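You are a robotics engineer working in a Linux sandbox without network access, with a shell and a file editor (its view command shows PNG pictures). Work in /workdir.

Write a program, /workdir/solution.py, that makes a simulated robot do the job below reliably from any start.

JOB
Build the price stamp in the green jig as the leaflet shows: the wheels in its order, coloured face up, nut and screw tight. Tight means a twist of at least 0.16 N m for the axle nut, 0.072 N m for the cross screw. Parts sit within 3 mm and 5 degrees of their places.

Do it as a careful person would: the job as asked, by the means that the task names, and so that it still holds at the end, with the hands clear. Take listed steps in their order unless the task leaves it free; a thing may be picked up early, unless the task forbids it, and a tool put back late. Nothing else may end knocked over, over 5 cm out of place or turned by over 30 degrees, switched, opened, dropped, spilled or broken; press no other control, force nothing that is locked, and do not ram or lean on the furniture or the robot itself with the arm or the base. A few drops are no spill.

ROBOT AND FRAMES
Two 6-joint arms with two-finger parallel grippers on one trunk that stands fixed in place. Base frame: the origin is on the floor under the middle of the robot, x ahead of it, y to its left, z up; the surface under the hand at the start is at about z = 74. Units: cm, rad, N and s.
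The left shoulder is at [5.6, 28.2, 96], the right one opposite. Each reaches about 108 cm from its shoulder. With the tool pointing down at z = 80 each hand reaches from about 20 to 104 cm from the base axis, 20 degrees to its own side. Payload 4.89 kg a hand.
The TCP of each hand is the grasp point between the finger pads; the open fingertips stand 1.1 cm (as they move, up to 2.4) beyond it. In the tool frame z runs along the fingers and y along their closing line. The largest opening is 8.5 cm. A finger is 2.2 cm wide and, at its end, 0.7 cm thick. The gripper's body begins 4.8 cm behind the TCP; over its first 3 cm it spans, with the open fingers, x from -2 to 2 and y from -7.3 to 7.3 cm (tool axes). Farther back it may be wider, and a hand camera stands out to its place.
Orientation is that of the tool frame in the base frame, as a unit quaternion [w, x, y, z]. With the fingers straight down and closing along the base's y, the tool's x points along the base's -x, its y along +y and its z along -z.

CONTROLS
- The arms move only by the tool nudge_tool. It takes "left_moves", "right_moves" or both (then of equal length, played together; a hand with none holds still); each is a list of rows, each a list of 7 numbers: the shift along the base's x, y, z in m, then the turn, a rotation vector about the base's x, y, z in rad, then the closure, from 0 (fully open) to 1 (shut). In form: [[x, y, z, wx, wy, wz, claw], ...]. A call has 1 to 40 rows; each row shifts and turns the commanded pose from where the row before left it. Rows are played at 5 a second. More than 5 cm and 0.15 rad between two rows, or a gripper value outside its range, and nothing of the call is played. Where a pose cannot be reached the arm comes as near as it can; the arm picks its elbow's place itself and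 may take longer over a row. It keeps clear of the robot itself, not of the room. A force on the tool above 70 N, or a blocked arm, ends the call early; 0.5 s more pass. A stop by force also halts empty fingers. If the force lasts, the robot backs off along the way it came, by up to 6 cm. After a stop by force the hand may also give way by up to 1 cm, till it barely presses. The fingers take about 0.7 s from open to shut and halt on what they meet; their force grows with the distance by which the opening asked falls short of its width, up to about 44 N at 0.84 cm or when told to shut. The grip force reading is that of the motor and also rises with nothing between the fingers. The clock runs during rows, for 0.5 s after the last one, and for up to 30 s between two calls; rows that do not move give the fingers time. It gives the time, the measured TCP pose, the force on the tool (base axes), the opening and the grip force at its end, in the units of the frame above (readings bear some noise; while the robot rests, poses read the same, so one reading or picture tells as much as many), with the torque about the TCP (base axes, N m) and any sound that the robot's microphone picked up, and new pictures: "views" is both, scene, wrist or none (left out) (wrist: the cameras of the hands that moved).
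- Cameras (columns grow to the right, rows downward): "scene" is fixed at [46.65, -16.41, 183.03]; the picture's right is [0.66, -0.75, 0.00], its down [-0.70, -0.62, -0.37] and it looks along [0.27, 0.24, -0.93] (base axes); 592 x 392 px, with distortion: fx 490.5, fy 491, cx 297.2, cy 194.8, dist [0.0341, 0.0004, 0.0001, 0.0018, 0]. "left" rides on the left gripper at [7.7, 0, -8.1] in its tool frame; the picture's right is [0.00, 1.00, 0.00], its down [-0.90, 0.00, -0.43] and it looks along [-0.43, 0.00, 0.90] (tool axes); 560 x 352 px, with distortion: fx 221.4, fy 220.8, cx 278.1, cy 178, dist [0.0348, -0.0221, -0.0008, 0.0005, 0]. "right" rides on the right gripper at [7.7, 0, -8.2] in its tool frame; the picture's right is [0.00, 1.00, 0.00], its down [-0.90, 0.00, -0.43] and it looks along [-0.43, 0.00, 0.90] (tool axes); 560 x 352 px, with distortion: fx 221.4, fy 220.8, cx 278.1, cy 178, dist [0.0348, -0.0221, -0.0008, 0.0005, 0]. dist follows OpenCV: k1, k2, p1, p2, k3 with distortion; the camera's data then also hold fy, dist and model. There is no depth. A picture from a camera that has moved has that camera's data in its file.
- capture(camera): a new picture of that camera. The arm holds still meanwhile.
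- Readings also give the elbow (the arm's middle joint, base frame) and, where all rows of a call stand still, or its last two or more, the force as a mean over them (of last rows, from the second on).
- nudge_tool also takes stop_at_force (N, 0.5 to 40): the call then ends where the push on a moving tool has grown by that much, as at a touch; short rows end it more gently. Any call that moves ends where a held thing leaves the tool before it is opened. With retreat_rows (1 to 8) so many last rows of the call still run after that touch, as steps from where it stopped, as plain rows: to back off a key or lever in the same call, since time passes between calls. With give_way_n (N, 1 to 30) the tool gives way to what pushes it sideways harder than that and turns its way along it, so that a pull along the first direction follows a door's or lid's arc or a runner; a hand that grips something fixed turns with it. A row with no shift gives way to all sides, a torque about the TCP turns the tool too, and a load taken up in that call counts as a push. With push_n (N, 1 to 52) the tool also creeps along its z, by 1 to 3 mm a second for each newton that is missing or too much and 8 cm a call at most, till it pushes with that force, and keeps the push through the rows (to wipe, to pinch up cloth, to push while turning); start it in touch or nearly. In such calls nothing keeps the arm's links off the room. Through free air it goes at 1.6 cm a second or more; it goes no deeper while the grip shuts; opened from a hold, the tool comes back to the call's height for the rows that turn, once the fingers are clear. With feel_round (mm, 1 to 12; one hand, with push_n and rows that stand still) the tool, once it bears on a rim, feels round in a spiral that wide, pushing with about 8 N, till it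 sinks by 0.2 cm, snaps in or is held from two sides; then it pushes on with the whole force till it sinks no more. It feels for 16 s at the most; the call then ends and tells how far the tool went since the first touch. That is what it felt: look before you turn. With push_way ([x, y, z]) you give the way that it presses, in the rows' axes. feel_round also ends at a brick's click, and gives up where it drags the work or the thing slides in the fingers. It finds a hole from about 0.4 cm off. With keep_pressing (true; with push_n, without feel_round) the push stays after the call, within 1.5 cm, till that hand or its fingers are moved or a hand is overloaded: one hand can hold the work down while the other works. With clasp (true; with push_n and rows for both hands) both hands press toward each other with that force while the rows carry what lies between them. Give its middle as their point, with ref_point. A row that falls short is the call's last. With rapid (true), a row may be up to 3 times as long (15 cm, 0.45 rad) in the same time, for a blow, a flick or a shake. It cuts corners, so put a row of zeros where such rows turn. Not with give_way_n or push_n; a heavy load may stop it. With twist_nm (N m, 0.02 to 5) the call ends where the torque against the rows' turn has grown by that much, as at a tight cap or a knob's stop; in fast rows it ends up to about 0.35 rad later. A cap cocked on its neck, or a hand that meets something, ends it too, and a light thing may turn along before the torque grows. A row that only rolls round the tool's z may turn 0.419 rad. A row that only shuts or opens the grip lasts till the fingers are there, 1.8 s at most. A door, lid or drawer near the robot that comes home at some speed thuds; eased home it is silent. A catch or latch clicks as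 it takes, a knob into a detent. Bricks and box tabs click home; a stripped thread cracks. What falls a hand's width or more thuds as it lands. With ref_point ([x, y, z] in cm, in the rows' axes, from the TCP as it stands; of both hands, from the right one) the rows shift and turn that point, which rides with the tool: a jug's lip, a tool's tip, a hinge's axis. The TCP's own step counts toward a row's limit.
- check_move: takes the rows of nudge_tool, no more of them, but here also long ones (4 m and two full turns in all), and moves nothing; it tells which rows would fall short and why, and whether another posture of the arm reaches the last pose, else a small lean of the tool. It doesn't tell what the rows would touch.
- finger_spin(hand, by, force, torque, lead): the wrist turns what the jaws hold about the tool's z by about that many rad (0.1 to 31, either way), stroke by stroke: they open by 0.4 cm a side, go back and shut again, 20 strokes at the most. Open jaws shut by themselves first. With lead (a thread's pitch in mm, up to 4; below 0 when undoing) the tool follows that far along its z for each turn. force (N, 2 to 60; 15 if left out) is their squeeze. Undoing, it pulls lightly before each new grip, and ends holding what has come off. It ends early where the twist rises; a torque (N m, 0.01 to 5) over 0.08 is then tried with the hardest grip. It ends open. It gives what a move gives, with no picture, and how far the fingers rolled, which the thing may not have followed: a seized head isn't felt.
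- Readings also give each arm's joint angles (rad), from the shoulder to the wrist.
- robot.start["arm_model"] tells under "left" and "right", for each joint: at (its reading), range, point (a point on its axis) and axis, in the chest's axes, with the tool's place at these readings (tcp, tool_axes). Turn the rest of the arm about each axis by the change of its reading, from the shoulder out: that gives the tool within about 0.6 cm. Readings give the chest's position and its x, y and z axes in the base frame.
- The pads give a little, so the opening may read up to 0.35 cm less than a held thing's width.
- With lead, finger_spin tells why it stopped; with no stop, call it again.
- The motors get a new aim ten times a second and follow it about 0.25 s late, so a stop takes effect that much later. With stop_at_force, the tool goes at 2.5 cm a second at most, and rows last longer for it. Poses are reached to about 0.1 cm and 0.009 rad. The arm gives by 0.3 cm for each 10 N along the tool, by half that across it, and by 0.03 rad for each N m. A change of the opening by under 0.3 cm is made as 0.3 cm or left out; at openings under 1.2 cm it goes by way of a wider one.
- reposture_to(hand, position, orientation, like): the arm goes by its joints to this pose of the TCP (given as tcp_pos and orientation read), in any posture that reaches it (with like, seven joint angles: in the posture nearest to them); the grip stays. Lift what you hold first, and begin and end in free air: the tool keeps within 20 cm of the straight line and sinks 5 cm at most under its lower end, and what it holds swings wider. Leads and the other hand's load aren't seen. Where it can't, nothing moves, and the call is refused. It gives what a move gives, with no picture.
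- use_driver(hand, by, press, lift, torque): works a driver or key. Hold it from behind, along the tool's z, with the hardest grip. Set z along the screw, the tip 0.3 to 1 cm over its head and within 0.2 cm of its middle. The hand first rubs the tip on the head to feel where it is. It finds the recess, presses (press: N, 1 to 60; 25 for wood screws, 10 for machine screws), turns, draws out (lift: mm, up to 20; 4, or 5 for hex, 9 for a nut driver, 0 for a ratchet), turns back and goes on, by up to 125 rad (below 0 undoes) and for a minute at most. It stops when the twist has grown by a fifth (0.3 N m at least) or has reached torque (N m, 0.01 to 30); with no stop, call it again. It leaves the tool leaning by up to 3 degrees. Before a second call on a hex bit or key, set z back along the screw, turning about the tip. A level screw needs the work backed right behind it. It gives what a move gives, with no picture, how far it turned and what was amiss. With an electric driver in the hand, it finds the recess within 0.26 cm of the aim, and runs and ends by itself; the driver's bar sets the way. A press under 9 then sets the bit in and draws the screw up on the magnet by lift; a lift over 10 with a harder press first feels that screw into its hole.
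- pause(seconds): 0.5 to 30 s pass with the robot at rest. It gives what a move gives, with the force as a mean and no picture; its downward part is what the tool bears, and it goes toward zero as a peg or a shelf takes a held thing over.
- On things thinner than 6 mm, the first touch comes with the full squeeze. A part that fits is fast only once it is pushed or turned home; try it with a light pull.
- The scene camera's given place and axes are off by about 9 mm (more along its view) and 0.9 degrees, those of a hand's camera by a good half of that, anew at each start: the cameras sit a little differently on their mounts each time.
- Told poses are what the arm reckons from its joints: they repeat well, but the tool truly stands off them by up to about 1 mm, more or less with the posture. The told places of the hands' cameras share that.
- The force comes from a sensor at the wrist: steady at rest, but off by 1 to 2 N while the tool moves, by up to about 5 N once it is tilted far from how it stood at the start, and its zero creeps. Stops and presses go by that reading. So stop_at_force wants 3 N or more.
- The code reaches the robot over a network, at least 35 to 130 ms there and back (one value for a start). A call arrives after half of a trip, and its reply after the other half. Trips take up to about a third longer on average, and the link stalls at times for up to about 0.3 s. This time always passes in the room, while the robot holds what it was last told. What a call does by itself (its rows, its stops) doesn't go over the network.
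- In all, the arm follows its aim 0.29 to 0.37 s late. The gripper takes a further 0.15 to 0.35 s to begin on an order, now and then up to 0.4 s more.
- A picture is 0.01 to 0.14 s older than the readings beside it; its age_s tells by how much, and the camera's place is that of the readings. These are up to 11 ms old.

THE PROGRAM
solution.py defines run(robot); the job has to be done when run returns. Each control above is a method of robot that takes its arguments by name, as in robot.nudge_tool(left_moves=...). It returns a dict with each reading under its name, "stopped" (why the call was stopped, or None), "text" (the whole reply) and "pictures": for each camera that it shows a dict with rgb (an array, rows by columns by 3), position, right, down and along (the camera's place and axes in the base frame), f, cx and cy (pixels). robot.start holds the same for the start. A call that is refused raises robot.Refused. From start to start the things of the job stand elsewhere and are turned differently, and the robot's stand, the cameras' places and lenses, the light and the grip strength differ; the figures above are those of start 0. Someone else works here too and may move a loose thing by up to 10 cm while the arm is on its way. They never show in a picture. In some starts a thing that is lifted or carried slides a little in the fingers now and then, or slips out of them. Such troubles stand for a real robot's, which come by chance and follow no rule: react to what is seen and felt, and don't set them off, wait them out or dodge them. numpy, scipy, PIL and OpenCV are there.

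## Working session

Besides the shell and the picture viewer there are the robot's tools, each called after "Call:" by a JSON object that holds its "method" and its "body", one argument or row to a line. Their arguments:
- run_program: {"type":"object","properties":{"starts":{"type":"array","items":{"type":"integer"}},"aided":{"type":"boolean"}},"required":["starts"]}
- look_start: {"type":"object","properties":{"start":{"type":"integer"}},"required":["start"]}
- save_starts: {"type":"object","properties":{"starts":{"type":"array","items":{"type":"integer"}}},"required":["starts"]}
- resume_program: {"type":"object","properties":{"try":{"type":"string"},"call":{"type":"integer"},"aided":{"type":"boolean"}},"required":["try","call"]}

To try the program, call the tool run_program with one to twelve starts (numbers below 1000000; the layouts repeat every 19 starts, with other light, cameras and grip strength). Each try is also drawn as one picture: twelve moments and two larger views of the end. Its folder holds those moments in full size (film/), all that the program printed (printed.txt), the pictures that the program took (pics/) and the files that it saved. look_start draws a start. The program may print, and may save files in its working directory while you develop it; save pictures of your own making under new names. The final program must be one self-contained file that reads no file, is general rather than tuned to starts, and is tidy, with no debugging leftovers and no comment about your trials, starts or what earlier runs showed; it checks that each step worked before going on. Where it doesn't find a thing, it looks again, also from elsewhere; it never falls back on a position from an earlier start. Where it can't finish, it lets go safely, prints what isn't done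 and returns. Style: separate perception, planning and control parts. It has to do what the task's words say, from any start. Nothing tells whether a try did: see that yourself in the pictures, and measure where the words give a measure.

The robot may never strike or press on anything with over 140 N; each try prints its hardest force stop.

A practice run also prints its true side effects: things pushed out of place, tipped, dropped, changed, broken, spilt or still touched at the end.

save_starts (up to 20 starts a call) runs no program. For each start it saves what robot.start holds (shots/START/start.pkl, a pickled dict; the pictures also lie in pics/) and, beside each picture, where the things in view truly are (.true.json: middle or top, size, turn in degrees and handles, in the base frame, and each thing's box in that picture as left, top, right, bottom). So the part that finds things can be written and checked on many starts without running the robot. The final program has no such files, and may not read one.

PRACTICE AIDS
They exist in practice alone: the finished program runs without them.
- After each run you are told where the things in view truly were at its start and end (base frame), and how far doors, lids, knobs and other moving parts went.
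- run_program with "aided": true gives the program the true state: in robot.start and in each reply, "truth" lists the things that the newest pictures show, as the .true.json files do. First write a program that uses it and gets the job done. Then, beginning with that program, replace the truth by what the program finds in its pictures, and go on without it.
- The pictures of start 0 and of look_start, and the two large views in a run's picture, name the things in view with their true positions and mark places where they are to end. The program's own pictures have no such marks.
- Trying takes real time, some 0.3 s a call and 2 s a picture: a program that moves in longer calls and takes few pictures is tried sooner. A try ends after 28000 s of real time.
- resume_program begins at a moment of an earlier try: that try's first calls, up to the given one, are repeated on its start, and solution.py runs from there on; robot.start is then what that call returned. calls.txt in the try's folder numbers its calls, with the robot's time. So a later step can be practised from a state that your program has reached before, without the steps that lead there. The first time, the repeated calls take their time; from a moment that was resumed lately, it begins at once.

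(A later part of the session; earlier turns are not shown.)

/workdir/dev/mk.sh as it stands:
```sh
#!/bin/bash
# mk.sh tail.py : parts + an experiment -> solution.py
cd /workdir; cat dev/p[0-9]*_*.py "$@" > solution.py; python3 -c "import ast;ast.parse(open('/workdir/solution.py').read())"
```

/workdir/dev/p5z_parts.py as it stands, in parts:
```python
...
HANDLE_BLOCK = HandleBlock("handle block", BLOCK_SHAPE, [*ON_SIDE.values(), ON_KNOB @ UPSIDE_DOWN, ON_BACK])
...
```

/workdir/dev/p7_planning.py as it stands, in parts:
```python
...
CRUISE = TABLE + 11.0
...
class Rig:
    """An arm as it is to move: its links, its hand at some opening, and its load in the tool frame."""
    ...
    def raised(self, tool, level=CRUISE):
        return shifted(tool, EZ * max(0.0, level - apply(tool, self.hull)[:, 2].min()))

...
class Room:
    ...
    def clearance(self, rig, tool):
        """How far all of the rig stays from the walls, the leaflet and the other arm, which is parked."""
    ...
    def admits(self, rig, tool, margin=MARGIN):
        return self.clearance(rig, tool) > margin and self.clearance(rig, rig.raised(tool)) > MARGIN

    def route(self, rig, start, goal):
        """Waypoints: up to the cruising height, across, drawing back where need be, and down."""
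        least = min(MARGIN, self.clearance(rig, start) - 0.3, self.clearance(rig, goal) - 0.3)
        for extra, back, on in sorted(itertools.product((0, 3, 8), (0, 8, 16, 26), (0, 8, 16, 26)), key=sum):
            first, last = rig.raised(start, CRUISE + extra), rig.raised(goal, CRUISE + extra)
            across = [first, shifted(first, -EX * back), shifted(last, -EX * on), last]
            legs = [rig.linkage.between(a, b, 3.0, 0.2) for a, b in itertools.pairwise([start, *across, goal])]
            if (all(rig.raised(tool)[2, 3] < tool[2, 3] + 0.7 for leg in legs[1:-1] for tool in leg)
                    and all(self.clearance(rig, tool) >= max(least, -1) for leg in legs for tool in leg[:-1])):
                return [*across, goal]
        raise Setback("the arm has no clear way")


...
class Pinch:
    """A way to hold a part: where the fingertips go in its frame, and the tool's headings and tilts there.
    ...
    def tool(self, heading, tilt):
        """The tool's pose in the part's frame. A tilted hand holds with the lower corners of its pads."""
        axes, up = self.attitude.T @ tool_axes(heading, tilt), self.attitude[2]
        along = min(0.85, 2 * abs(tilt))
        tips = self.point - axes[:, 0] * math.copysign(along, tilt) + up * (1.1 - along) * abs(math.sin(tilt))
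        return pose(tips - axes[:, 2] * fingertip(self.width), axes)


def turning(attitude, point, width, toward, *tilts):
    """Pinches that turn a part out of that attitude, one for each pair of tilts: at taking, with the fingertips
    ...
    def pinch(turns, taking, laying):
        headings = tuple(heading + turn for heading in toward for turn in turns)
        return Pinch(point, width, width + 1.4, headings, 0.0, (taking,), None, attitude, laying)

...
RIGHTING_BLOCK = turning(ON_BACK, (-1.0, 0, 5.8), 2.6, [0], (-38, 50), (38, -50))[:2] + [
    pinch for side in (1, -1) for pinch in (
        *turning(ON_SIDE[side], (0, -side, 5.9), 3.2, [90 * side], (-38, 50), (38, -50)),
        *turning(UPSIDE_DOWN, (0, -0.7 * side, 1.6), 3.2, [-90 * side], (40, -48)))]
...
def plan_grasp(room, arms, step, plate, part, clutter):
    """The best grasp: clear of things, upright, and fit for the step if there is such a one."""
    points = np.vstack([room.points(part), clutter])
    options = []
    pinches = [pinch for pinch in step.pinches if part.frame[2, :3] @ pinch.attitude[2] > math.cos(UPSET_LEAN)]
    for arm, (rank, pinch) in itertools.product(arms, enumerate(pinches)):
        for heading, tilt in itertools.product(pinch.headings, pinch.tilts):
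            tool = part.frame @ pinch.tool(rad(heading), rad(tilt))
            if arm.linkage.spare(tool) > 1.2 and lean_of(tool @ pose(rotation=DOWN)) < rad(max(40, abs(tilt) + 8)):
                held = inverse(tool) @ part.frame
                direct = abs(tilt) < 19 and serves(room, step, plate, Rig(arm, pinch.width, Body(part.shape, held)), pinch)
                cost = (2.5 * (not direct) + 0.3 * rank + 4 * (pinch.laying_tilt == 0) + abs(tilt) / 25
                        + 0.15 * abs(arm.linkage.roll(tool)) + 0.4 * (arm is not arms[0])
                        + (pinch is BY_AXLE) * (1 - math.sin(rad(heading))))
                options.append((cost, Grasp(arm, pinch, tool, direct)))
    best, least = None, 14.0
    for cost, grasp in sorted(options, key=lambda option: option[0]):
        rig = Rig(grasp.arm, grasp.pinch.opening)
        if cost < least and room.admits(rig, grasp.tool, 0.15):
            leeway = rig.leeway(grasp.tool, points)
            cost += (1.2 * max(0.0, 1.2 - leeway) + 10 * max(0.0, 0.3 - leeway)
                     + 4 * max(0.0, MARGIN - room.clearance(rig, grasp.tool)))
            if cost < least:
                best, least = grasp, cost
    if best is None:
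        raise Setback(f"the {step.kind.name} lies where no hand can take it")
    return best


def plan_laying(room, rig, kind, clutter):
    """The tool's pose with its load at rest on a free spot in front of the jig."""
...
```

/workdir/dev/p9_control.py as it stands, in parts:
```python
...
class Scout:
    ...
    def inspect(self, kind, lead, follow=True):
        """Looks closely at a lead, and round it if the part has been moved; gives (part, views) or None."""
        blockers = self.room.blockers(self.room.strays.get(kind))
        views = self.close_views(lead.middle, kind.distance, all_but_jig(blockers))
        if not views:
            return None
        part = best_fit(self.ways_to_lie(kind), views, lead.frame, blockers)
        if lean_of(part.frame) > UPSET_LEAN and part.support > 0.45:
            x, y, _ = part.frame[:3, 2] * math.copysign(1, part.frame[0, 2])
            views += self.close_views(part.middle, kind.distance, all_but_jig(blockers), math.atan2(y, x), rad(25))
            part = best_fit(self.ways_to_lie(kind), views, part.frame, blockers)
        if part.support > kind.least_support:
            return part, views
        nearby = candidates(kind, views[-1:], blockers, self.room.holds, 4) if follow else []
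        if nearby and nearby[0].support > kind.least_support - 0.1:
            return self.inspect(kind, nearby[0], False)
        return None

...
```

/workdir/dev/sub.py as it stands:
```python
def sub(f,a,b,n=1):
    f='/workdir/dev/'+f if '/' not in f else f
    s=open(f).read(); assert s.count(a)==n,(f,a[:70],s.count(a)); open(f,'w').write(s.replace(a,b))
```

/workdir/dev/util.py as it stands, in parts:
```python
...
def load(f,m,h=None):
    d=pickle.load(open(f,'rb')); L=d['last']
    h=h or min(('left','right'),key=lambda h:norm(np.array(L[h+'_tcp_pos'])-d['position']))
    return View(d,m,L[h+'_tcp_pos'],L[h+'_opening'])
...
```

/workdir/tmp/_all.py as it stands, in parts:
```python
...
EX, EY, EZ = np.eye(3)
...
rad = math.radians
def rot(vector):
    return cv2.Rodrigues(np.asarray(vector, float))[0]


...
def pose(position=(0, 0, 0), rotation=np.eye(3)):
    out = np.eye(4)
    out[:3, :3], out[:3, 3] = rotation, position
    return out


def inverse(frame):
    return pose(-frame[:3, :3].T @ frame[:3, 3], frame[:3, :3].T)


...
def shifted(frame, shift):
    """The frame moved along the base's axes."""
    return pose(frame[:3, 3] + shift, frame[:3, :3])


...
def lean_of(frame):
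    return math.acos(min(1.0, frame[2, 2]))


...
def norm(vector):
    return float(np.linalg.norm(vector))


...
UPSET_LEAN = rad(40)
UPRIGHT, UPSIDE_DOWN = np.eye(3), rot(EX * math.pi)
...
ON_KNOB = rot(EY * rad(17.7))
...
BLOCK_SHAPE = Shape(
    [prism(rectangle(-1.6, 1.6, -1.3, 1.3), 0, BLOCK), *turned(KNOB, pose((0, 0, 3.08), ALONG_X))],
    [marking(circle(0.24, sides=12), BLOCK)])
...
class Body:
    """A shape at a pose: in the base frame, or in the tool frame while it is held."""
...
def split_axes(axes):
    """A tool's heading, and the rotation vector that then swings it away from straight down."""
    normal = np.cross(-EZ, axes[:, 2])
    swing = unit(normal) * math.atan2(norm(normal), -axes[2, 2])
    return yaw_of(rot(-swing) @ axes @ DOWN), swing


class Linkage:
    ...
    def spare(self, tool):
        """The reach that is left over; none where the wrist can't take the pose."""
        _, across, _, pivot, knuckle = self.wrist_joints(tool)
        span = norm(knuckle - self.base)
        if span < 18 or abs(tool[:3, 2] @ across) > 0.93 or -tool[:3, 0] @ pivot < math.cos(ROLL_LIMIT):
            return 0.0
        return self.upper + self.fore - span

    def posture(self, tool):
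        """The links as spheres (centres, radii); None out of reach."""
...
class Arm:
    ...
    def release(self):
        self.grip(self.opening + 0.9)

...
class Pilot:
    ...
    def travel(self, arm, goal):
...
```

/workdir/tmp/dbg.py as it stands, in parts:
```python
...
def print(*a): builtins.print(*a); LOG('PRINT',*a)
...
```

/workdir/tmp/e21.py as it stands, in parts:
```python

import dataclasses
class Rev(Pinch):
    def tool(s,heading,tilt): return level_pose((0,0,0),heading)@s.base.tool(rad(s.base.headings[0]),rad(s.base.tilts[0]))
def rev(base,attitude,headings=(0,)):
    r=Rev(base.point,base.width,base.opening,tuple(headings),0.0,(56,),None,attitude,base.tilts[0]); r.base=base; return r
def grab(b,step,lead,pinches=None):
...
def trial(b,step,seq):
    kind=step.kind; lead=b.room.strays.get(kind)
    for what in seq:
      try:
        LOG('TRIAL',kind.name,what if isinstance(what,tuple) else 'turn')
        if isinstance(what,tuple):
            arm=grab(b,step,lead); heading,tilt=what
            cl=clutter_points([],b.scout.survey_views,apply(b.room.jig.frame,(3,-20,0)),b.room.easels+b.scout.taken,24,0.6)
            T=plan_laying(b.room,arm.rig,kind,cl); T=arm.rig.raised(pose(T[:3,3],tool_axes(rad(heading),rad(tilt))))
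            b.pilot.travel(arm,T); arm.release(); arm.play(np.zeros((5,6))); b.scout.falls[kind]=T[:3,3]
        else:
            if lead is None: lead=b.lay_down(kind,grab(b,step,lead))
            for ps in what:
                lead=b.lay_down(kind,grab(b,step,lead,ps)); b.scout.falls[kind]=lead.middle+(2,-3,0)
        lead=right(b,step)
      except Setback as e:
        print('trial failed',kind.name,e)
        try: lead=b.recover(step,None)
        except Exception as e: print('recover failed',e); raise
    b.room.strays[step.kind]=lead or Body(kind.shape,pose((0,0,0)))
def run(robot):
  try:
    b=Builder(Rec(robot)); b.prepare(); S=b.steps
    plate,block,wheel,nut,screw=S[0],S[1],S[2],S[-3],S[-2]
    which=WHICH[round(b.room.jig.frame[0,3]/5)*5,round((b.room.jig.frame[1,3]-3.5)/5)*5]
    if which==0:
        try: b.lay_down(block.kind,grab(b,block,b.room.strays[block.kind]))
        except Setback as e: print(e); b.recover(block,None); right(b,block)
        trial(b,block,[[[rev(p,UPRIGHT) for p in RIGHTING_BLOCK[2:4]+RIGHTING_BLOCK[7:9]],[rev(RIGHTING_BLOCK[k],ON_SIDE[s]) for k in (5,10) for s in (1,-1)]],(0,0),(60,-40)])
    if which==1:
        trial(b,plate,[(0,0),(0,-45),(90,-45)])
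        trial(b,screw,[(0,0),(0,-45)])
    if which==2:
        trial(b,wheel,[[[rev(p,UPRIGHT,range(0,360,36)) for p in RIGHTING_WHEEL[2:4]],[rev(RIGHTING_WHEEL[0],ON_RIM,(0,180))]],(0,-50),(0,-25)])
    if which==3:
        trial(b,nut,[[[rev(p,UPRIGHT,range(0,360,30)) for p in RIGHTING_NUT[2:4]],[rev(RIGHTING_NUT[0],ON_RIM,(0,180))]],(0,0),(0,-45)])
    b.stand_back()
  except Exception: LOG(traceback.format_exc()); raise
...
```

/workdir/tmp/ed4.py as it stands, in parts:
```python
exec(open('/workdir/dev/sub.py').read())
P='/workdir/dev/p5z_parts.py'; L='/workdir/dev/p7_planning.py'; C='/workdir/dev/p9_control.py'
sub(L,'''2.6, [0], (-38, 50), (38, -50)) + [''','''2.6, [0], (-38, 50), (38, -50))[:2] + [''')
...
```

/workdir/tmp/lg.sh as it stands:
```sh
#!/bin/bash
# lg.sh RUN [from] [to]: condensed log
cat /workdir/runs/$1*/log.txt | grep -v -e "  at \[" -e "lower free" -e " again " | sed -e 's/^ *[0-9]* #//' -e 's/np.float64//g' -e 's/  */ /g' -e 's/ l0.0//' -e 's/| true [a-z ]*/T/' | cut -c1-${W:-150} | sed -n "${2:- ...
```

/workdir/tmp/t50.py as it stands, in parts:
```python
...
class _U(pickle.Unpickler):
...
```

Call:
{"method": "run_program", "body": {
  "starts": [69,58,66,60],
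  "aided": true
}}

```text
start 69: the program crashed; ended at 251 s after 111 calls; force stops 0; side effects: price handle is still touched; picture: runs/039_start69/film.png
truly, at the start (base frame, cm): axle plate middle [79.8, -11.0, 78.2], turned 10.0 degrees; handle block middle [70.6, -3.1, 76.5], turned 75.0 degrees; cover plate middle [69.3, -20.9, 75.5], turned -85.0 degrees; type wheel middle [106.3, 31.4, 74.4], turned -37.0 degrees; spacer middle [75.8, 37.7, 75.5], turned -91.0 degrees; type wheel middle [93.1, 45.2, 74.4], turned -168.0 degrees; spacer middle [75.7, 31.9, 75.5], turned -91.0 degrees; type wheel middle [68.9, 11.4, 74.4], turned -3.0 degrees; spacer middle [75.6, 26.1, 75.5], turned -91.0 degrees; type wheel middle [89.4, 33.9, 74.4], turned 69.0 degrees; spacer middle [75.5, 20.3, 75.5], turned -91.0 degrees; type wheel middle [87.9, 16.7, 74.4], turned 54.0 degrees; axle nut middle [93.8, -26.8, 74.7], turned -26.0 degrees; cross screw middle [79.8, -36.4, 74.9], turned -107.0 degrees; type wheel tray middle [68.0, 29.1, 74.8], turned -91.0 degrees; stubby screwdriver middle [70.3, -32.3, 76.1], turned -85.0 degrees
truly, at the end (base frame, cm): axle plate middle [79.8, -11.0, 78.2], turned 10.0 degrees; handle block middle [62.9, 0.7, 78.4], turned -90.0 degrees; cover plate middle [69.3, -20.9, 75.5], turned -85.0 degrees; type wheel middle [106.3, 31.4, 74.4], turned -37.0 degrees; spacer middle [75.8, 37.7, 75.5], turned -91.0 degrees; type wheel middle [93.1, 45.2, 74.4], turned -168.0 degrees; spacer middle [75.7, 31.9, 75.5], turned -91.0 degrees; type wheel middle [68.9, 11.4, 74.4], turned -3.0 degrees; spacer middle [75.6, 26.1, 75.5], turned -91.0 degrees; type wheel middle [89.4, 33.9, 74.4], turned 69.0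 degrees; spacer middle [75.5, 20.3, 75.5], turned -91.0 degrees; type wheel middle [87.9, 16.7, 74.4], turned 54.0 degrees; axle nut middle [93.8, -26.8, 74.7], turned -26.0 degrees; cross screw middle [79.8, -36.4, 74.9], turned -107.0 degrees; type wheel tray middle [68.0, 29.1, 74.8], turned -91.0 degrees; frame tray middle [76.3, -26.8, 75.1], turned -85.0 degrees
trial failed handle block the arm has no clear way
recover failed the handle block could not be laid down
Traceback (most recent call last):
  File "solution.py", line 2425, in trial
    lead=b.lay_down(kind,grab(b,step,lead,ps)); b.scout.falls[kind]=lead.middle+(2,-3,0)
  File "solution.py", line 2059, in lay_down
    self.set_down(arm, goal)
    ~~~~~~~~~~~~~^^^^^^^^^^^
  File "solution.py", line 2050, in set_down
    self.pilot.travel(arm, shifted(goal, EZ * 5))
    ~~~~~~~~~~~~~~~~~^^^^^^^^^^^^^^^^^^^^^^^^^^^^
  File "solution.py", line 1775, in travel
    *across, last = self.room.route(arm.rig, arm.tool, goal)
                    ~~~~~~~~~~~~~~~^^^^^^^^^^^^^^^^^^^^^^^^^
  File "solution.py", line 1364, in route
    raise Setback("the arm has no clear way")
<run_path>.Setback: the arm has no clear way

During handling of the above exception, another exception occurred:

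Traceback (most recent call last):
  File "solution.py", line 2440, in run
    trial(b,block,[[[rev(p,UPRIGHT) for p in RIGHTING_BLOCK[2:4]+RIGHTING_BLOCK[7:9]],[rev(RIGHTING_BLOCK[k],ON_SIDE[s]) for k in (5,10) for s in (1,-1)]],(0,0),(60,-40)])
    ~~~~~^^^^^^^^^^^^^^^^^^^^^^^^^^^^^^^^^^^^^^^^^^^^^^^^^^^^^^^^^^^^^^^^^^^^^^^^^^^^^^^^^^^^^^^^^^^^^^^^^^^^^^^^^^^^^^^^^^^^^^^^^^^^^^^^^^^^^^^^^^^^^^^^^^^^^^^^^^^^^^^^^^
  File "solution.py", line 2429, in trial
    try: lead=b.recover(step,None)
              ~~~~~~~~~^^^^^^^^^^^
  File "solution.py", line 2015, in recover
    raise Impasse(f"the {step.kind.name} could not be laid down")
<run_path>.Impasse: the handle block could not be laid down

start 58: the program ran to its end; ended at 868 s after 344 calls; force stops 0; side effects: none; picture: runs/039_start58/film.png
truly, at the start (base frame, cm): axle plate middle [74.8, -13.3, 78.7], turned -76.0 degrees; handle block middle [54.1, 2.8, 76.5], turned -123.0 degrees; cover plate middle [69.3, -8.6, 75.5], turned -91.0 degrees; type wheel middle [84.0, 12.5, 74.4], turned 117.0 degrees; spacer middle [81.4, 44.2, 75.5], turned -90.0 degrees; type wheel middle [100.1, 37.2, 74.4], turned 114.0 degrees; spacer middle [81.4, 38.4, 75.5], turned -90.0 degrees; type wheel middle [64.8, 12.6, 74.4], turned -137.0 degrees; spacer middle [81.4, 32.6, 75.5], turned -90.0 degrees; type wheel middle [66.5, 34.4, 74.9], turned -14.0 degrees; spacer middle [81.4, 26.8, 75.5], turned -90.0 degrees; type wheel middle [80.2, 56.9, 74.4], turned -114.0 degrees; axle nut middle [80.3, -33.6, 74.7], turned -59.0 degrees; cross screw middle [59.2, -32.3, 74.3], turned 126.0 degrees; stubby screwdriver middle [69.1, -20.1, 76.1], turned -91.0 degrees; type wheel tray middle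 [73.8, 35.5, 74.8], turned -90.0 degrees
truly, at the end (base frame, cm): axle plate middle [50.6, 11.5, 78.2], turned -121.0 degrees; handle block middle [54.1, 2.7, 76.5], turned -124.0 degrees; cover plate middle [69.3, -8.6, 75.5], turned -91.0 degrees; type wheel middle [84.0, 12.5, 74.4], turned 117.0 degrees; spacer middle [81.4, 44.2, 75.5], turned -90.0 degrees; type wheel middle [100.1, 37.2, 74.4], turned 114.0 degrees; spacer middle [81.4, 38.4, 75.5], turned -90.0 degrees; type wheel middle [64.8, 12.6, 74.4], turned -137.0 degrees; spacer middle [81.4, 32.6, 75.5], turned -90.0 degrees; type wheel middle [66.5, 34.4, 74.9], turned -14.0 degrees; spacer middle [81.4, 26.8, 75.5], turned -90.0 degrees; type wheel middle [80.2, 56.9, 74.4], turned -114.0 degrees; axle nut middle [80.3, -33.6, 74.7], turned -59.0 degrees; cross screw middle [58.0, 17.5, 74.3], turned 62.0 degrees; letter s block middle [67.0, -47.9, 75.7], turned -94.0 degrees; stubby screwdriver middle [69.1, -20.1, 76.1], turned -91.0 degrees
trial failed axle plate it slipped out of the fingers
trial failed cross screw the right arm was held up on its way

start 66: the program crashed; ended at 343 s after 148 calls; force stops 0; side effects: none; picture: runs/039_start66/film.png
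truly, at the start (base frame, cm): axle plate middle [83.9, -8.2, 78.2], turned 59.0 degrees; handle block middle [82.4, 4.0, 76.5], turned -121.0 degrees; cover plate middle [67.3, -21.0, 75.5], turned -90.0 degrees; type wheel middle [74.3, 20.4, 74.9], turned 97.0 degrees; spacer middle [81.4, 34.2, 75.5], turned -90.0 degrees; type wheel middle [52.4, 30.1, 74.4], turned -61.0 degrees; spacer middle [81.4, 28.4, 75.5], turned -90.0 degrees; type wheel middle [62.6, -9.5, 74.4], turned -109.0 degrees; spacer middle [81.4, 22.6, 75.5], turned -90.0 degrees; type wheel middle [58.0, 5.0, 74.4], turned -134.0 degrees; spacer middle [81.4, 16.8, 75.5], turned -90.0 degrees; type wheel middle [76.4, 45.8, 74.4], turned 40.0 degrees; axle nut middle [94.5, -41.4, 74.7], turned 101.0 degrees; cross screw middle [87.4, -15.3, 74.4], turned 75.0 degrees; stubby screwdriver middle [67.3, -32.5, 76.1], turned -90.0 degrees; frame tray middle [73.8, -27.5, 75.1], turned -90.0 degrees
truly, at the end (base frame, cm): 
Traceback (most recent call last):
  File "solution.py", line 2445, in run
    trial(b,wheel,[[[rev(p,UPRIGHT,range(0,360,36)) for p in RIGHTING_WHEEL[2:4]],[rev(RIGHTING_WHEEL[0],ON_RIM,(0,180))]],(0,-50),(0,-25)])
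    ~~~~~^^^^^^^^^^^^^^^^^^^^^^^^^^^^^^^^^^^^^^^^^^^^^^^^^^^^^^^^^^^^^^^^^^^^^^^^^^^^^^^^^^^^^^^^^^^^^^^^^^^^^^^^^^^^^^^^^^^^^^^^^^^^^^^^^^^
  File "solution.py", line 2426, in trial
    lead=right(b,step)
  File "solution.py", line 2411, in right
    b.persist(step,m); return out[0]
    ~~~~~~~~~^^^^^^^^
  File "solution.py", line 2331, in new
    if before: before(*a,**k)
               ~~~~~~^^^^^^^^
  File "solution.py", line 2375, in _step
    with open('ck%04d.pkl'%_S['n'],'wb') as f: _P(f).dump(b)
                                               ~~~~~~~~~~^^^
_pickle.PicklingError: Can't pickle <class '<run_path>.Rev'>: import of module '<run_path>' failed

start 60: the program crashed; ended at 352 s after 152 calls; force stops 0; side effects: none; picture: runs/039_start60/film.png
truly, at the start (base frame, cm): axle plate middle [54.9, -10.2, 78.2], turned -164.0 degrees; handle block middle [73.6, -28.7, 77.0], turned -119.0 degrees; cover plate middle [63.5, -16.6, 75.5], turned -92.0 degrees; type wheel middle [86.1, 39.3, 74.4], turned -48.0 degrees; spacer middle [73.6, 44.0, 75.5], turned -89.0 degrees; type wheel middle [74.7, 20.1, 74.4], turned -73.0 degrees; spacer middle [73.7, 38.2, 75.5], turned -89.0 degrees; type wheel middle [51.7, -1.1, 74.4], turned 88.0 degrees; spacer middle [73.8, 32.4, 75.5], turned -89.0 degrees; type wheel middle [59.8, 1.5, 74.4], turned -148.0 degrees; spacer middle [73.9, 26.6, 75.5], turned -89.0 degrees; type wheel middle [52.4, 9.5, 74.4], turned -82.0 degrees; axle nut middle [65.9, -41.8, 74.7], turned -29.0 degrees; cross screw middle [67.1, -27.8, 74.8], turned -111.0 degrees; stubby screwdriver middle [63.1, -28.1, 76.1], turned -92.0 degrees; type wheel tray middle [66.2, 35.2, 74.8], turned -89.0 degrees
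truly, at the end (base frame, cm): 
Traceback (most recent call last):
  File "solution.py", line 2447, in run
    trial(b,nut,[[[rev(p,UPRIGHT,range(0,360,30)) for p in RIGHTING_NUT[2:4]],[rev(RIGHTING_NUT[0],ON_RIM,(0,180))]],(0,0),(0,-45)])
    ~~~~~^^^^^^^^^^^^^^^^^^^^^^^^^^^^^^^^^^^^^^^^^^^^^^^^^^^^^^^^^^^^^^^^^^^^^^^^^^^^^^^^^^^^^^^^^^^^^^^^^^^^^^^^^^^^^^^^^^^^^^^^^^^
  File "solution.py", line 2426, in trial
    lead=right(b,step)
  File "solution.py", line 2411, in right
    b.persist(step,m); return out[0]
    ~~~~~~~~~^^^^^^^^
  File "solution.py", line 2331, in new
    if before: before(*a,**k)
               ~~~~~~^^^^^^^^
  File "solution.py", line 2375, in _step
    with open('ck%04d.pkl'%_S['n'],'wb') as f: _P(f).dump(b)
                                               ~~~~~~~~~~^^^
_pickle.PicklingError: Can't pickle <class '<run_path>.Rev'>: import of module '<run_path>' failed
```

```bash
cd /workdir; for s in 69 58; do echo == $s; W=200 tmp/lg.sh 039_start$s | tail -n +8 | grep -v -e "^ *File" -e "^ *\^" -e "~~~" | head -90; done
```

```text
== 69
82 seen handle block 1 [69.57 -6.79 74.44] y74.6 l17.4 z [0.08 0.29 0.95] s0.85 [80, 82] T[70.6, -3.1, 76.5] y75.0 l18
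82 grasp right [70.04 -5.07 80.14] h75 t17 w 2.6 direct leeway 0.97 2624 0.4s
90 shut right 2.6 gf 23.8
91 lay at [62.81 2.75 80.18] h-90 t18 0.8s
94 lower touch [62.82 2.8 80.18] over last -0.00 op 2.6
96 TRIAL handle block turn
102 seen handle block 1 [62.82 4.64 74.48] y-90.3 l17.5 z [-0. -0.3 0.95] s0.94 [100, 102] T[62.8, 0.7, 76.5] y-90.0 l18
102 grasp right [64.32 2.63 80.83] h8 t54 w 3.2 STAGE leeway 1.62 3 0.0s
110 shut right 3.2 gf 23.5
111 lay at [56.1 3.5 76.87] h30 t38 0.8s
111 PRINT trial failed handle block the arm has no clear way
111 lay at [56.1 3.5 76.87] h30 t38 0.8s
111 PRINT recover failed the handle block could not be laid down
111 Traceback (most recent call last):
 lead=b.lay_down(kind,grab(b,step,lead,ps)); b.scout.falls[kind]=lead.middle+(2,-3,0)
 self.set_down(arm, goal)
 self.pilot.travel(arm, shifted(goal, EZ * 5))
 *across, last = self.room.route(arm.rig, arm.tool, goal)
 raise Setback("the arm has no clear way")
<run_path>.Setback: the arm has no clear way

During handling of the above exception, another exception occurred:

Traceback (most recent call last):
<run_path>.Impasse: the handle block could not be laid down

== 58
78 TRIAL axle plate (0, 0)
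82 seen axle plate 1 [ 74.11 -10.94 74.5 ] y-76.2 z [-0. 0. 1.] s0.83 [80, 82] T[74.8, -13.3, 78.7] y-76.0 l0
82 grasp right [ 74.11 -10.94 82.72] h14 t0 w 0.8 direct leeway 3.70 637 0.9s
92 shut right 0.79 gf 33.5
93 lay at [51.79 13.48 82.26] h-30 t0 0.7s
95 TEXT heard: thud
96 STEP axle plate 
101 leads axle plate Plate 2 [([52.0, 8.0], 0.93), ([70.0, -8.0], 0.53), ([71.0, -19.0], 0.53), ([52.0, 8.0], 0.52)] 5s
105 seen axle plate 2 [52.27 10.39 74. ] y-92.9 z [-0. 0. 1.] s0.92 [103, 105] T[52.2, 8.2, 78.2] y-93.0 l0
105 grasp left [52.27 10.39 82.22] h-18 t0 w 0.8 direct leeway 2.15 540 0.7s
115 shut left 0.79 gf 33.7
116 RIGHTED axle plate
116 lay at [51.82 13.46 82.25] h-45 t0 0.6s
119 lower touch [51.83 13.46 82.23] over last -0.02 op 0.79
121 TRIAL axle plate (0, -45)
127 seen axle plate 2 [51.84 13.46 74. ] y-120.6 z [-0. 0. 1.] s0.95 [125, 127] T[50.7, 11.5, 78.2] y-120.0 l0
127 grasp left [51.84 13.46 82.22] h-31 t0 w 0.8 direct leeway 4.09 1 0.8s
137 shut left 0.79 gf 33.9
138 lay at [51.84 13.47 82.26] h-30 t0 0.5s
139 STOP nudge_tool stopped in row 5 (left hand): the held thing left the tool; the commanded pose is now the measured one
139 PRINT trial failed axle plate it slipped out of the fingers
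140 TRIAL axle plate (90, -45)
146 leads axle plate Plate 2 [([52.0, 12.0], 0.95), ([69.0, -9.0], 0.61), ([52.0, 11.0], 0.55), ([66.0, -6.0], 0.51)] 6s
150 seen axle plate 2 [52.85 13.64 74. ] y-117.3 z [-0. 0. 1.] s0.90 [148, 150] T[51.8, 11.6, 78.2] y-117.0 l0
150 grasp left [52.85 13.64 82.22] h-27 t0 w 0.8 direct leeway 3.58 1 0.7s
159 shut left 0.79 gf 33.3
160 lay at [51.82 13.48 82.19] h-30 t0 0.6s
162 TEXT heard: thud
163 STEP axle plate 
169 leads axle plate Plate 2 [([69.0, -9.0], 0.6), ([66.0, -6.0], 0.52), ([66.0, -6.0], 0.49), ([71.0, -19.0], 0.48)] 5s
173 seen axle plate 2 [69.32 -6.41 75.2 ] y-91.2 z [-0. -0. 1.] s0.54 [171, 173] T[69.3, -8.6, 75.5] y-91.0 l0
173 leads axle plate Plate 1 [([69.0, -9.0], 0.49), ([66.0, -22.0], 0.36), ([66.0, -7.0], 0.36), ([69.0, -10.0], 0.35)] 2s
177 seen axle plate 2 [65.88 -8.28 74.5 ] y88.9 z [-0. 0. 1.] s0.40 [175, 177] T[69.3, -8.6, 75.5] y-91.0 l0
177 leads axle plate Plate 1 [([69.0, -9.0], 0.45), ([70.0, -10.0], 0.37), ([66.0, -18.0], 0.35), ([66.0, -22.0], 0.27)] 1s
181 seen axle plate 2 [63.98 -1.89 75.34] y-0.2 l99.8 z [ 0.01 -0.99 -0.17] s0.45 [179, 181] T[69.3, -8.6, 75.5] y-91.0 l0
187 seen axle plate 2 [64.81 -2.78 74.5 ] y-5.6 z [0. 0. 1.] s0.32 [179, 181, 184, 187] T[69.3, -8.6, 75.5] y-91.0 l0
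187 leads axle plate Plate 1 [([65.0, -19.0], 0.46), ([69.0, -8.0], 0.45), ([69.0, -9.0], 0.41), ([66.0, -6.0], 0.39)] 1s
194 seen axle plate 2 [ 67.7 -17.32 75.69] y-82.8 l96.2 z [ 0.99 0.13 -0.11] s0.32 [192, 194] T[69.1, -20.1, 76.1] y-91.0 l0
194 leads axle plate Plate 1 [([69.0, -9.0], 0.45), ([66.0, -7.0], 0.38), ([66.0, -8.0], 0.36), ([66.0, -22.0], 0.24)] 1s
194 leads axle plate Upset 2 [([53.0, 15.0], 0.74), ([55.0, 10.0], 0.53), ([67.0, 18.0], 0.5), ([57.0, -0.0], 0.48)] 54s
199 seen axle plate 2 [50.49 10.5 75.5 ] y118.7 l97.3 z [ 0.86 0.49 -0.13] s0.63 [197, 199] T[53.2, 14.5, 75.0] y116.0 l98
205 seen axle plate 2 [50.49 10.54 75.5 ] y116.2 l98.0 z [ 0.89 0.44 -0.14] s0.79 [197, 199, 202, 205] T[53.2, 14.5, 75.0] y116.0 l98
205 grasp left [56.22 13.37 76.73] h26 t41 w 0.8 STAGE leeway 2.37 0 0.0s
216 shut left 0.79 gf 33.7
217 lay at [47.37 10.27 80.51] h-30 t52 0.5s
220 lower touch [47.36 10.39 80.44] over last -0.07 op 0.79
228 seen axle plate 2 [48.95 9.41 74. ] y57.4 z [-0. -0. 1.] s0.93 [226, 228] T[50.2, 11.4, 78.2] y57.0 l0
228 grasp left [48.95 9.41 82.22] h132 t0 w 0.8 direct leeway 4.08 5 0.8s
238 shut left 0.79 gf 34.5
239 RIGHTED axle plate
239 lay at [51.8 13.49 82.24] h-45 t0 0.4s
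242 lower touch [51.8 13.42 82.25] over last 0.01 op 0.79
244 TRIAL cross screw (0, 0)
271 survey (93, (0, 0)) [248, 250, 252, 254, 256, 258, 261, 263, 265, 267, 269, 271]
271 leads cross screw Screw 12 [([59.0, -32.0], 0.77), ([69.0, -24.0], 0.26), ([81.0, 40.0], 0.2), ([83.0, 38.0], 0.2)] 22s
277 seen cross screw 1 [ 59.02 -32.08 74. ] y-104.0 z [0. 0. 1.] s0.64 [274, 277] T[59.2, -32.3, 74.3] y126.0 l80
277 grasp right [ 59.24 -31.23 76.41] h76 t0 w 0.4 direct leeway 3.01 96 0.1s
287 lower touch [ 59.32 -31.24 76.41] over last 0.00 op 1.52
288 shut right 0.4 gf 29.3
289 lay at [58.59 17.02 76.41] h-30 t0 0.6s
291 TEXT heard: thud
292 STEP cross screw 
297 leads cross screw Screw 2 [([61.0, 16.0], 0.86), ([83.0, 44.0], 0.41), ([70.0, -12.0], 0.27), ([68.0, -9.0], 0.21)] 8s
303 seen cross screw 2 [60.76 16.37 74. ] y-8.0 z [ 0. -0. 1.] s0.75 [300, 303] T[60.8, 16.3, 74.3] y-97.0 l80
303 grasp right [59.89 16.49 76.41] h172 t0 w 0.4 direct leeway 1.50 715 0.1s
311 lower touch [59.88 16.43 76.43] over last 0.02 op 1.58
312 shut right 0.4 gf 29.9
313 RIGHTED cross screw
313 lay at [58.58 17.03 76.43] h-30 t0 0.5s
316 lower touch [58.61 17.12 76.42] over last -0.01 op 0.4
318 TRIAL cross screw (0, -45)
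324 seen cross screw 2 [57.96 17.41 74. ] y150.0 z [ 0. -0. 1.] s0.79 [321, 324] T[58.0, 17.5, 74.3] y62.0 l80
324 grasp right [58.73 16.97 76.41] h-30 t0 w 0.4 direct leeway 1.87 568 0.0s
335 lower touch [58.72 17.01 76.42] over last 0.01 op 1.58
336 shut right 0.4 gf 29.8
337 lay at [58.56 17.05 76.42] h-30 t0 0.4s
338 TEXT right hand out of reach, approached as far as the arm can: row 18 (row 18: joint 3 at its end (1 is at the shoulder); short by 1.4 cm and 0.087 rad)
338 PRINT trial failed cross screw the right arm was held up on its way
338 lay at [58.56 17.05 76.42] h-30 t0 0.5s
341 lower touch [58.7 17.09 76.44] over last 0.02 op 0.36
```

```bash
cd /workdir; export OMP_NUM_THREADS=1; cat > tmp/ed5.py <<'E'
exec(open('/workdir/dev/sub.py').read())
P='/workdir/dev/p5z_parts.py'; L='/workdir/dev/p7_planning.py'; C='/workdir/dev/p9_control.py'
sub(L,'''        for extra, back, on in sorted(itertools.product((0, 3, 8), (0, 8, 16, 26), (0, 8, 16, 26)), key=sum):
            first, last = rig.raised(start, CRUISE + extra), rig.raised(goal, CRUISE + extra)
            across = [first, shifted(first, -EX * back), shifted(last, -EX * on), last]
''','''        for extra, back, on in sorted(itertools.product((0, 3, 8), (0, 8, 16, 26), (0, 8, 16, 26)), key=sum):
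            first, last = (shifted(rig.raised(tool, CRUISE + extra), -EX * far) for tool, far in ((start, back), (goal, on)))
            across = [rig.raised(start), first, last, rig.raised(goal)]
''')
sub(L,'''        if cost < least and room.admits(rig, grasp.tool, 0.15):
''','''        laden = Rig(grasp.arm, grasp.pinch.width, Body(part.shape, inverse(grasp.tool) @ part.frame))
        if cost < least and room.admits(rig, grasp.tool, 0.15) and grasp.arm.linkage.posture(laden.raised(grasp.tool)):
''')
sub(L,'''        rig = Rig(grasp.arm, grasp.pinch.opening)
        laden''','''        if cost >= least:
            break
        rig = Rig(grasp.arm, grasp.pinch.opening)
        laden''')
sub(L,'''        if cost < least and room.admits(rig, grasp.tool, 0.15) and''','''        if room.admits(rig, grasp.tool, 0.15) and''')
E
cat > tmp/t72.py <<'E'
exec(open('/workdir/tmp/t50.py').read().split('out=')[0])
f=sorted(glob.glob('runs/036_start69/ck*.pkl'))[0]
b=_U(open(f,'rb')).load(); room=b.room; room.strays.pop(HANDLE_BLOCK,None)
F=pose((62.82,4.64,74.48),rot(EZ*rad(-90.3))@ON_KNOB)
for p in RIGHTING_BLOCK[2:4]+RIGHTING_BLOCK[7:9]:
    T=F@p.tool(rad(p.headings[0]),rad(p.tilts[0]))
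    if norm(T[:3,3]-(64.32,2.63,80.83))<.3 and abs(np.degrees(split_axes(T[:3,:3])[0])-8)<5: break
print(T[:3,3],np.degrees(split_axes(T[:3,:3])[0]))
arm=b.right; arm.pinch=Pinch((0,0,0),1,1,laying_tilt=p.tilts[0]); rig=Rig(arm,3.2,Body(BLOCK_SHAPE,inverse(T)@F))
G=plan_laying(room,rig,HANDLE_BLOCK,np.zeros((0,3))); print(G[:3,3])
for t in (T,rig.raised(T),rig.raised(T,CRUISE+3),G,rig.raised(G)): print(t[:3,3],arm.linkage.spare(t),room.clearance(rig,t))
try: print([w[:3,3] for w in room.route(rig,shifted(T,EZ*2),shifted(G,EZ*5))])
except Setback as e: print(e)
E
python tmp/t72.py; python tmp/ed5.py; python tmp/t72.py
```

```text
[64.32   2.606 80.827] 8.38551296603759
[58.118  3.513 76.875]
[64.32   2.606 80.827] 1.8967553022539505 15.634128928700736
[64.32   2.606 91.834] 0.24214236827533853 -inf
[64.32   2.606 94.834] -0.45918009825057027 -inf
[58.118  3.513 76.875] 36.20188480992485 24.62259568914241
[58.118  3.513 87.87 ] 36.37551664426777 19.855581572494362
the arm has no clear way
[64.32   2.606 80.827] 8.38551296603759
[58.118  3.513 76.875]
[64.32   2.606 80.827] 1.8967553022539505 15.634128928700736
[64.32   2.606 91.834] 0.24214236827533853 -inf
[64.32   2.606 94.834] -0.45918009825057027 -inf
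[58.118  3.513 76.875] 36.20188480992485 24.62259568914241
[58.118  3.513 87.87 ] 36.37551664426777 19.855581572494362
[array([64.32 ,  2.606, 91.834]), array([64.32 ,  2.606, 94.834]), array([58.118,  3.513, 90.87 ]), array([58.118,  3.513, 87.87 ]), array([58.118,  3.513, 81.875])]
```

```bash
cd /workdir; export OMP_NUM_THREADS=1; cat > tmp/ed6.py <<'E'
exec(open('/workdir/dev/sub.py').read())
C='/workdir/dev/p9_control.py'
sub(C,'''        if part.support > kind.least_support:
            return part, views''','''        if part.support > (Upset if lean_of(part.frame) > UPSET_LEAN else kind).least_support:
            return part, views''')
E='/workdir/tmp/e21.py'
sub(E,'''import dataclasses
''','''import dataclasses
class _P:
    def __init__(s,f): pass
    def dump(s,b): pass
''')
sub(E,'''            b.pilot.travel(arm,T); arm.release()''','''            while not (b.room.admits(arm.rig,T) and arm.linkage.spare(T)>3): T=shifted(T,-EX*2)
            b.pilot.travel(arm,T); arm.release()''')
sub(E,'''        trial(b,plate,[(0,0),(0,-45),(90,-45)])
        trial(b,screw,[(0,0),(0,-45)])''','''        trial(b,S[-4],[(0,0),(0,-45)])
        trial(b,S[-1],[(0,0),(0,-45)])
        trial(b,screw,[[[turning(UPRIGHT,(-0.6,0,0),0.4,[0],(-50,42))[0]]]])
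        trial(b,S[3],[(0,-45)])''')
sub(E,'''    b.room.strays[step.kind]=lead or Body(kind.shape,pose((0,0,0)))''','''    if lead: b.room.strays[step.kind]=lead''')
E
python tmp/ed6.py; dev/mk.sh tmp/dbg.py tmp/e21.py
```

```text
(no output)
```

Call:
{"method": "run_program", "body": {
  "starts": [69,58,66,60],
  "aided": true
}}

```text
start 69: the program ran to its end; ended at 1035 s after 385 calls; force stops 0; side effects: none; picture: runs/040_start69/film.png
truly, at the start (base frame, cm): axle plate middle [79.8, -11.0, 78.2], turned 10.0 degrees; handle block middle [70.6, -3.1, 76.5], turned 75.0 degrees; cover plate middle [69.3, -20.9, 75.5], turned -85.0 degrees; type wheel middle [106.3, 31.4, 74.4], turned -37.0 degrees; spacer middle [75.8, 37.7, 75.5], turned -91.0 degrees; type wheel middle [93.1, 45.2, 74.4], turned -168.0 degrees; spacer middle [75.7, 31.9, 75.5], turned -91.0 degrees; type wheel middle [68.9, 11.4, 74.4], turned -3.0 degrees; spacer middle [75.6, 26.1, 75.5], turned -91.0 degrees; type wheel middle [89.4, 33.9, 74.4], turned 69.0 degrees; spacer middle [75.5, 20.3, 75.5], turned -91.0 degrees; type wheel middle [87.9, 16.7, 74.4], turned 54.0 degrees; axle nut middle [93.8, -26.8, 74.7], turned -26.0 degrees; cross screw middle [79.8, -36.4, 74.9], turned -107.0 degrees; type wheel tray middle [68.0, 29.1, 74.8], turned -91.0 degrees; stubby screwdriver middle [70.3, -32.3, 76.1], turned -85.0 degrees
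truly, at the end (base frame, cm): axle plate middle [79.8, -11.0, 78.2], turned 10.0 degrees; handle block middle [62.8, -1.5, 76.5], turned -90.0 degrees; cover plate middle [69.3, -20.7, 75.5], turned -86.0 degrees; type wheel middle [106.3, 31.4, 74.4], turned -37.0 degrees; spacer middle [75.8, 37.7, 75.5], turned -91.0 degrees; type wheel middle [93.1, 45.2, 74.4], turned -168.0 degrees; spacer middle [75.7, 31.9, 75.5], turned -91.0 degrees; type wheel middle [68.9, 11.4, 74.4], turned -3.0 degrees; spacer middle [75.6, 26.1, 75.5], turned -91.0 degrees; type wheel middle [89.4, 33.9, 74.4], turned 69.0 degrees; spacer middle [75.5, 20.3, 75.5], turned -91.0 degrees; type wheel middle [87.9, 16.7, 74.4], turned 54.0 degrees; axle nut middle [93.8, -26.8, 74.7], turned -26.0 degrees; cross screw middle [79.9, -36.3, 74.8], turned -54.0 degrees; type wheel tray middle [68.0, 29.1, 74.8], turned -91.0 degrees; stubby screwdriver middle [70.2, -32.2, 76.1], turned -85.0 degrees
trial failed handle block it slipped out of the fingers
handle block: the fingers did not shut on the part as planned; trying again
handle block: it slipped out of the fingers; trying again
handle block: it is no longer where it was seen; trying again

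start 58: the program ran to its end; ended at 1438 s after 643 calls; force stops 0; side effects: none; picture: runs/040_start58/film.png
truly, at the start (base frame, cm): axle plate middle [74.8, -13.3, 78.7], turned -76.0 degrees; handle block middle [54.1, 2.8, 76.5], turned -123.0 degrees; cover plate middle [69.3, -8.6, 75.5], turned -91.0 degrees; type wheel middle [84.0, 12.5, 74.4], turned 117.0 degrees; spacer middle [81.4, 44.2, 75.5], turned -90.0 degrees; type wheel middle [100.1, 37.2, 74.4], turned 114.0 degrees; spacer middle [81.4, 38.4, 75.5], turned -90.0 degrees; type wheel middle [64.8, 12.6, 74.4], turned -137.0 degrees; spacer middle [81.4, 32.6, 75.5], turned -90.0 degrees; type wheel middle [66.5, 34.4, 74.9], turned -14.0 degrees; spacer middle [81.4, 26.8, 75.5], turned -90.0 degrees; type wheel middle [80.2, 56.9, 74.4], turned -114.0 degrees; axle nut middle [80.3, -33.6, 74.7], turned -59.0 degrees; cross screw middle [59.2, -32.3, 74.3], turned 126.0 degrees; stubby screwdriver middle [69.1, -20.1, 76.1], turned -91.0 degrees; type wheel tray middle [73.8, 35.5, 74.8], turned -90.0 degrees
truly, at the end (base frame, cm): axle plate middle [74.2, -13.4, 78.7], turned -76.0 degrees; handle block middle [54.4, 3.4, 76.5], turned -125.0 degrees; cover plate middle [54.7, 13.5, 74.2], turned -120.0 degrees; type wheel middle [84.0, 12.5, 74.4], turned 117.0 degrees; spacer middle [45.7, 7.3, 74.2], turned 162.0 degrees; type wheel middle [100.1, 37.2, 74.4], turned 114.0 degrees; spacer middle [81.4, 38.4, 75.5], turned -90.0 degrees; type wheel middle [64.8, 12.6, 74.4], turned -137.0 degrees; spacer middle [81.4, 32.6, 75.5], turned -90.0 degrees; type wheel middle [66.5, 34.4, 74.9], turned -14.0 degrees; spacer middle [81.4, 26.8,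 75.5], turned -90.0 degrees; type wheel middle [80.2, 56.9, 74.4], turned -114.0 degrees; axle nut middle [80.3, -33.6, 74.7], turned -59.0 degrees; cross screw middle [58.0, -4.7, 74.3], turned 92.0 degrees; letter s block middle [67.0, -47.9, 75.7], turned -94.0 degrees; stubby screwdriver middle [51.5, -3.5, 75.6], turned -27.0 degrees
trial failed screwdriver the screwdriver could not be fitted

start 66: the program ran to its end; ended at 826 s after 353 calls; force stops 0; side effects: none; picture: runs/040_start66/film.png
truly, at the start (base frame, cm): axle plate middle [83.9, -8.2, 78.2], turned 59.0 degrees; handle block middle [82.4, 4.0, 76.5], turned -121.0 degrees; cover plate middle [67.3, -21.0, 75.5], turned -90.0 degrees; type wheel middle [74.3, 20.4, 74.9], turned 97.0 degrees; spacer middle [81.4, 34.2, 75.5], turned -90.0 degrees; type wheel middle [52.4, 30.1, 74.4], turned -61.0 degrees; spacer middle [81.4, 28.4, 75.5], turned -90.0 degrees; type wheel middle [62.6, -9.5, 74.4], turned -109.0 degrees; spacer middle [81.4, 22.6, 75.5], turned -90.0 degrees; type wheel middle [58.0, 5.0, 74.4], turned -134.0 degrees; spacer middle [81.4, 16.8, 75.5], turned -90.0 degrees; type wheel middle [76.4, 45.8, 74.4], turned 40.0 degrees; axle nut middle [94.5, -41.4, 74.7], turned 101.0 degrees; cross screw middle [87.4, -15.3, 74.4], turned 75.0 degrees; stubby screwdriver middle [67.3, -32.5, 76.1], turned -90.0 degrees; frame tray middle [73.8, -27.5, 75.1], turned -90.0 degrees
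truly, at the end (base frame, cm): axle plate middle [83.9, -8.2, 78.2], turned 59.0 degrees; handle block middle [82.4, 4.0, 76.5], turned -121.0 degrees; cover plate middle [67.3, -21.0, 75.5], turned -90.0 degrees; type wheel middle [55.8, -4.5, 74.4], turned 120.0 degrees; spacer middle [81.4, 34.2, 75.5], turned -90.0 degrees; type wheel middle [52.4, 30.1, 74.4], turned -61.0 degrees; spacer middle [81.4, 28.4, 75.5], turned -90.0 degrees; type wheel middle [62.6, -9.5, 74.4], turned -109.0 degrees; spacer middle [81.4, 22.6, 75.5], turned -90.0 degrees; type wheel middle [58.0, 5.0, 74.4], turned -134.0 degrees; spacer middle [81.4, 16.8, 75.5], turned -90.0 degrees; type wheel middle [76.4, 45.8, 74.4], turned 40.0 degrees; axle nut middle [94.5, -41.4, 74.7], turned 101.0 degrees; cross screw middle [87.4, -15.3, 74.4], turned 75.0 degrees; stubby screwdriver middle [67.3, -32.5, 76.1], turned -90.0 degrees; frame tray middle [73.8, -27.5, 75.1], turned -90.0 degrees

start 60: the program ran to its end; ended at 908 s after 388 calls; force stops 0; side effects: none; picture: runs/040_start60/film.png
truly, at the start (base frame, cm): axle plate middle [54.9, -10.2, 78.2], turned -164.0 degrees; handle block middle [73.6, -28.7, 77.0], turned -119.0 degrees; cover plate middle [63.5, -16.6, 75.5], turned -92.0 degrees; type wheel middle [86.1, 39.3, 74.4], turned -48.0 degrees; spacer middle [73.6, 44.0, 75.5], turned -89.0 degrees; type wheel middle [74.7, 20.1, 74.4], turned -73.0 degrees; spacer middle [73.7, 38.2, 75.5], turned -89.0 degrees; type wheel middle [51.7, -1.1, 74.4], turned 88.0 degrees; spacer middle [73.8, 32.4, 75.5], turned -89.0 degrees; type wheel middle [59.8, 1.5, 74.4], turned -148.0 degrees; spacer middle [73.9, 26.6, 75.5], turned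 -89.0 degrees; type wheel middle [52.4, 9.5, 74.4], turned -82.0 degrees; axle nut middle [65.9, -41.8, 74.7], turned -29.0 degrees; cross screw middle [67.1, -27.8, 74.8], turned -111.0 degrees; stubby screwdriver middle [63.1, -28.1, 76.1], turned -92.0 degrees; type wheel tray middle [66.2, 35.2, 74.8], turned -89.0 degrees
truly, at the end (base frame, cm): axle plate middle [54.9, -10.2, 78.2], turned -164.0 degrees; handle block middle [73.6, -28.7, 77.0], turned -119.0 degrees; cover plate middle [63.5, -16.6, 75.5], turned -92.0 degrees; type wheel middle [86.1, 39.3, 74.4], turned -48.0 degrees; type wheel middle [74.7, 20.1, 74.4], turned -73.0 degrees; type wheel middle [51.7, -1.1, 74.4], turned 88.0 degrees; spacer middle [73.8, 32.4, 75.5], turned -89.0 degrees; type wheel middle [59.8, 1.5, 74.4], turned -148.0 degrees; spacer middle [73.9, 26.6, 75.5], turned -89.0 degrees; type wheel middle [52.4, 9.5, 74.4], turned -82.0 degrees; axle nut middle [44.8, 4.5, 74.7], turned -151.0 degrees; cross screw middle [67.1, -27.8, 74.8], turned -111.0 degrees; stubby screwdriver middle [63.1, -28.1, 76.1], turned -92.0 degrees; type wheel tray middle [66.2, 35.2, 74.8], turned -89.0 degrees; frame tray middle [69.7, -23.4, 75.1], turned -92.0 degrees; letter y block middle [62.0, -58.3, 75.7], turned -90.0 degrees
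```

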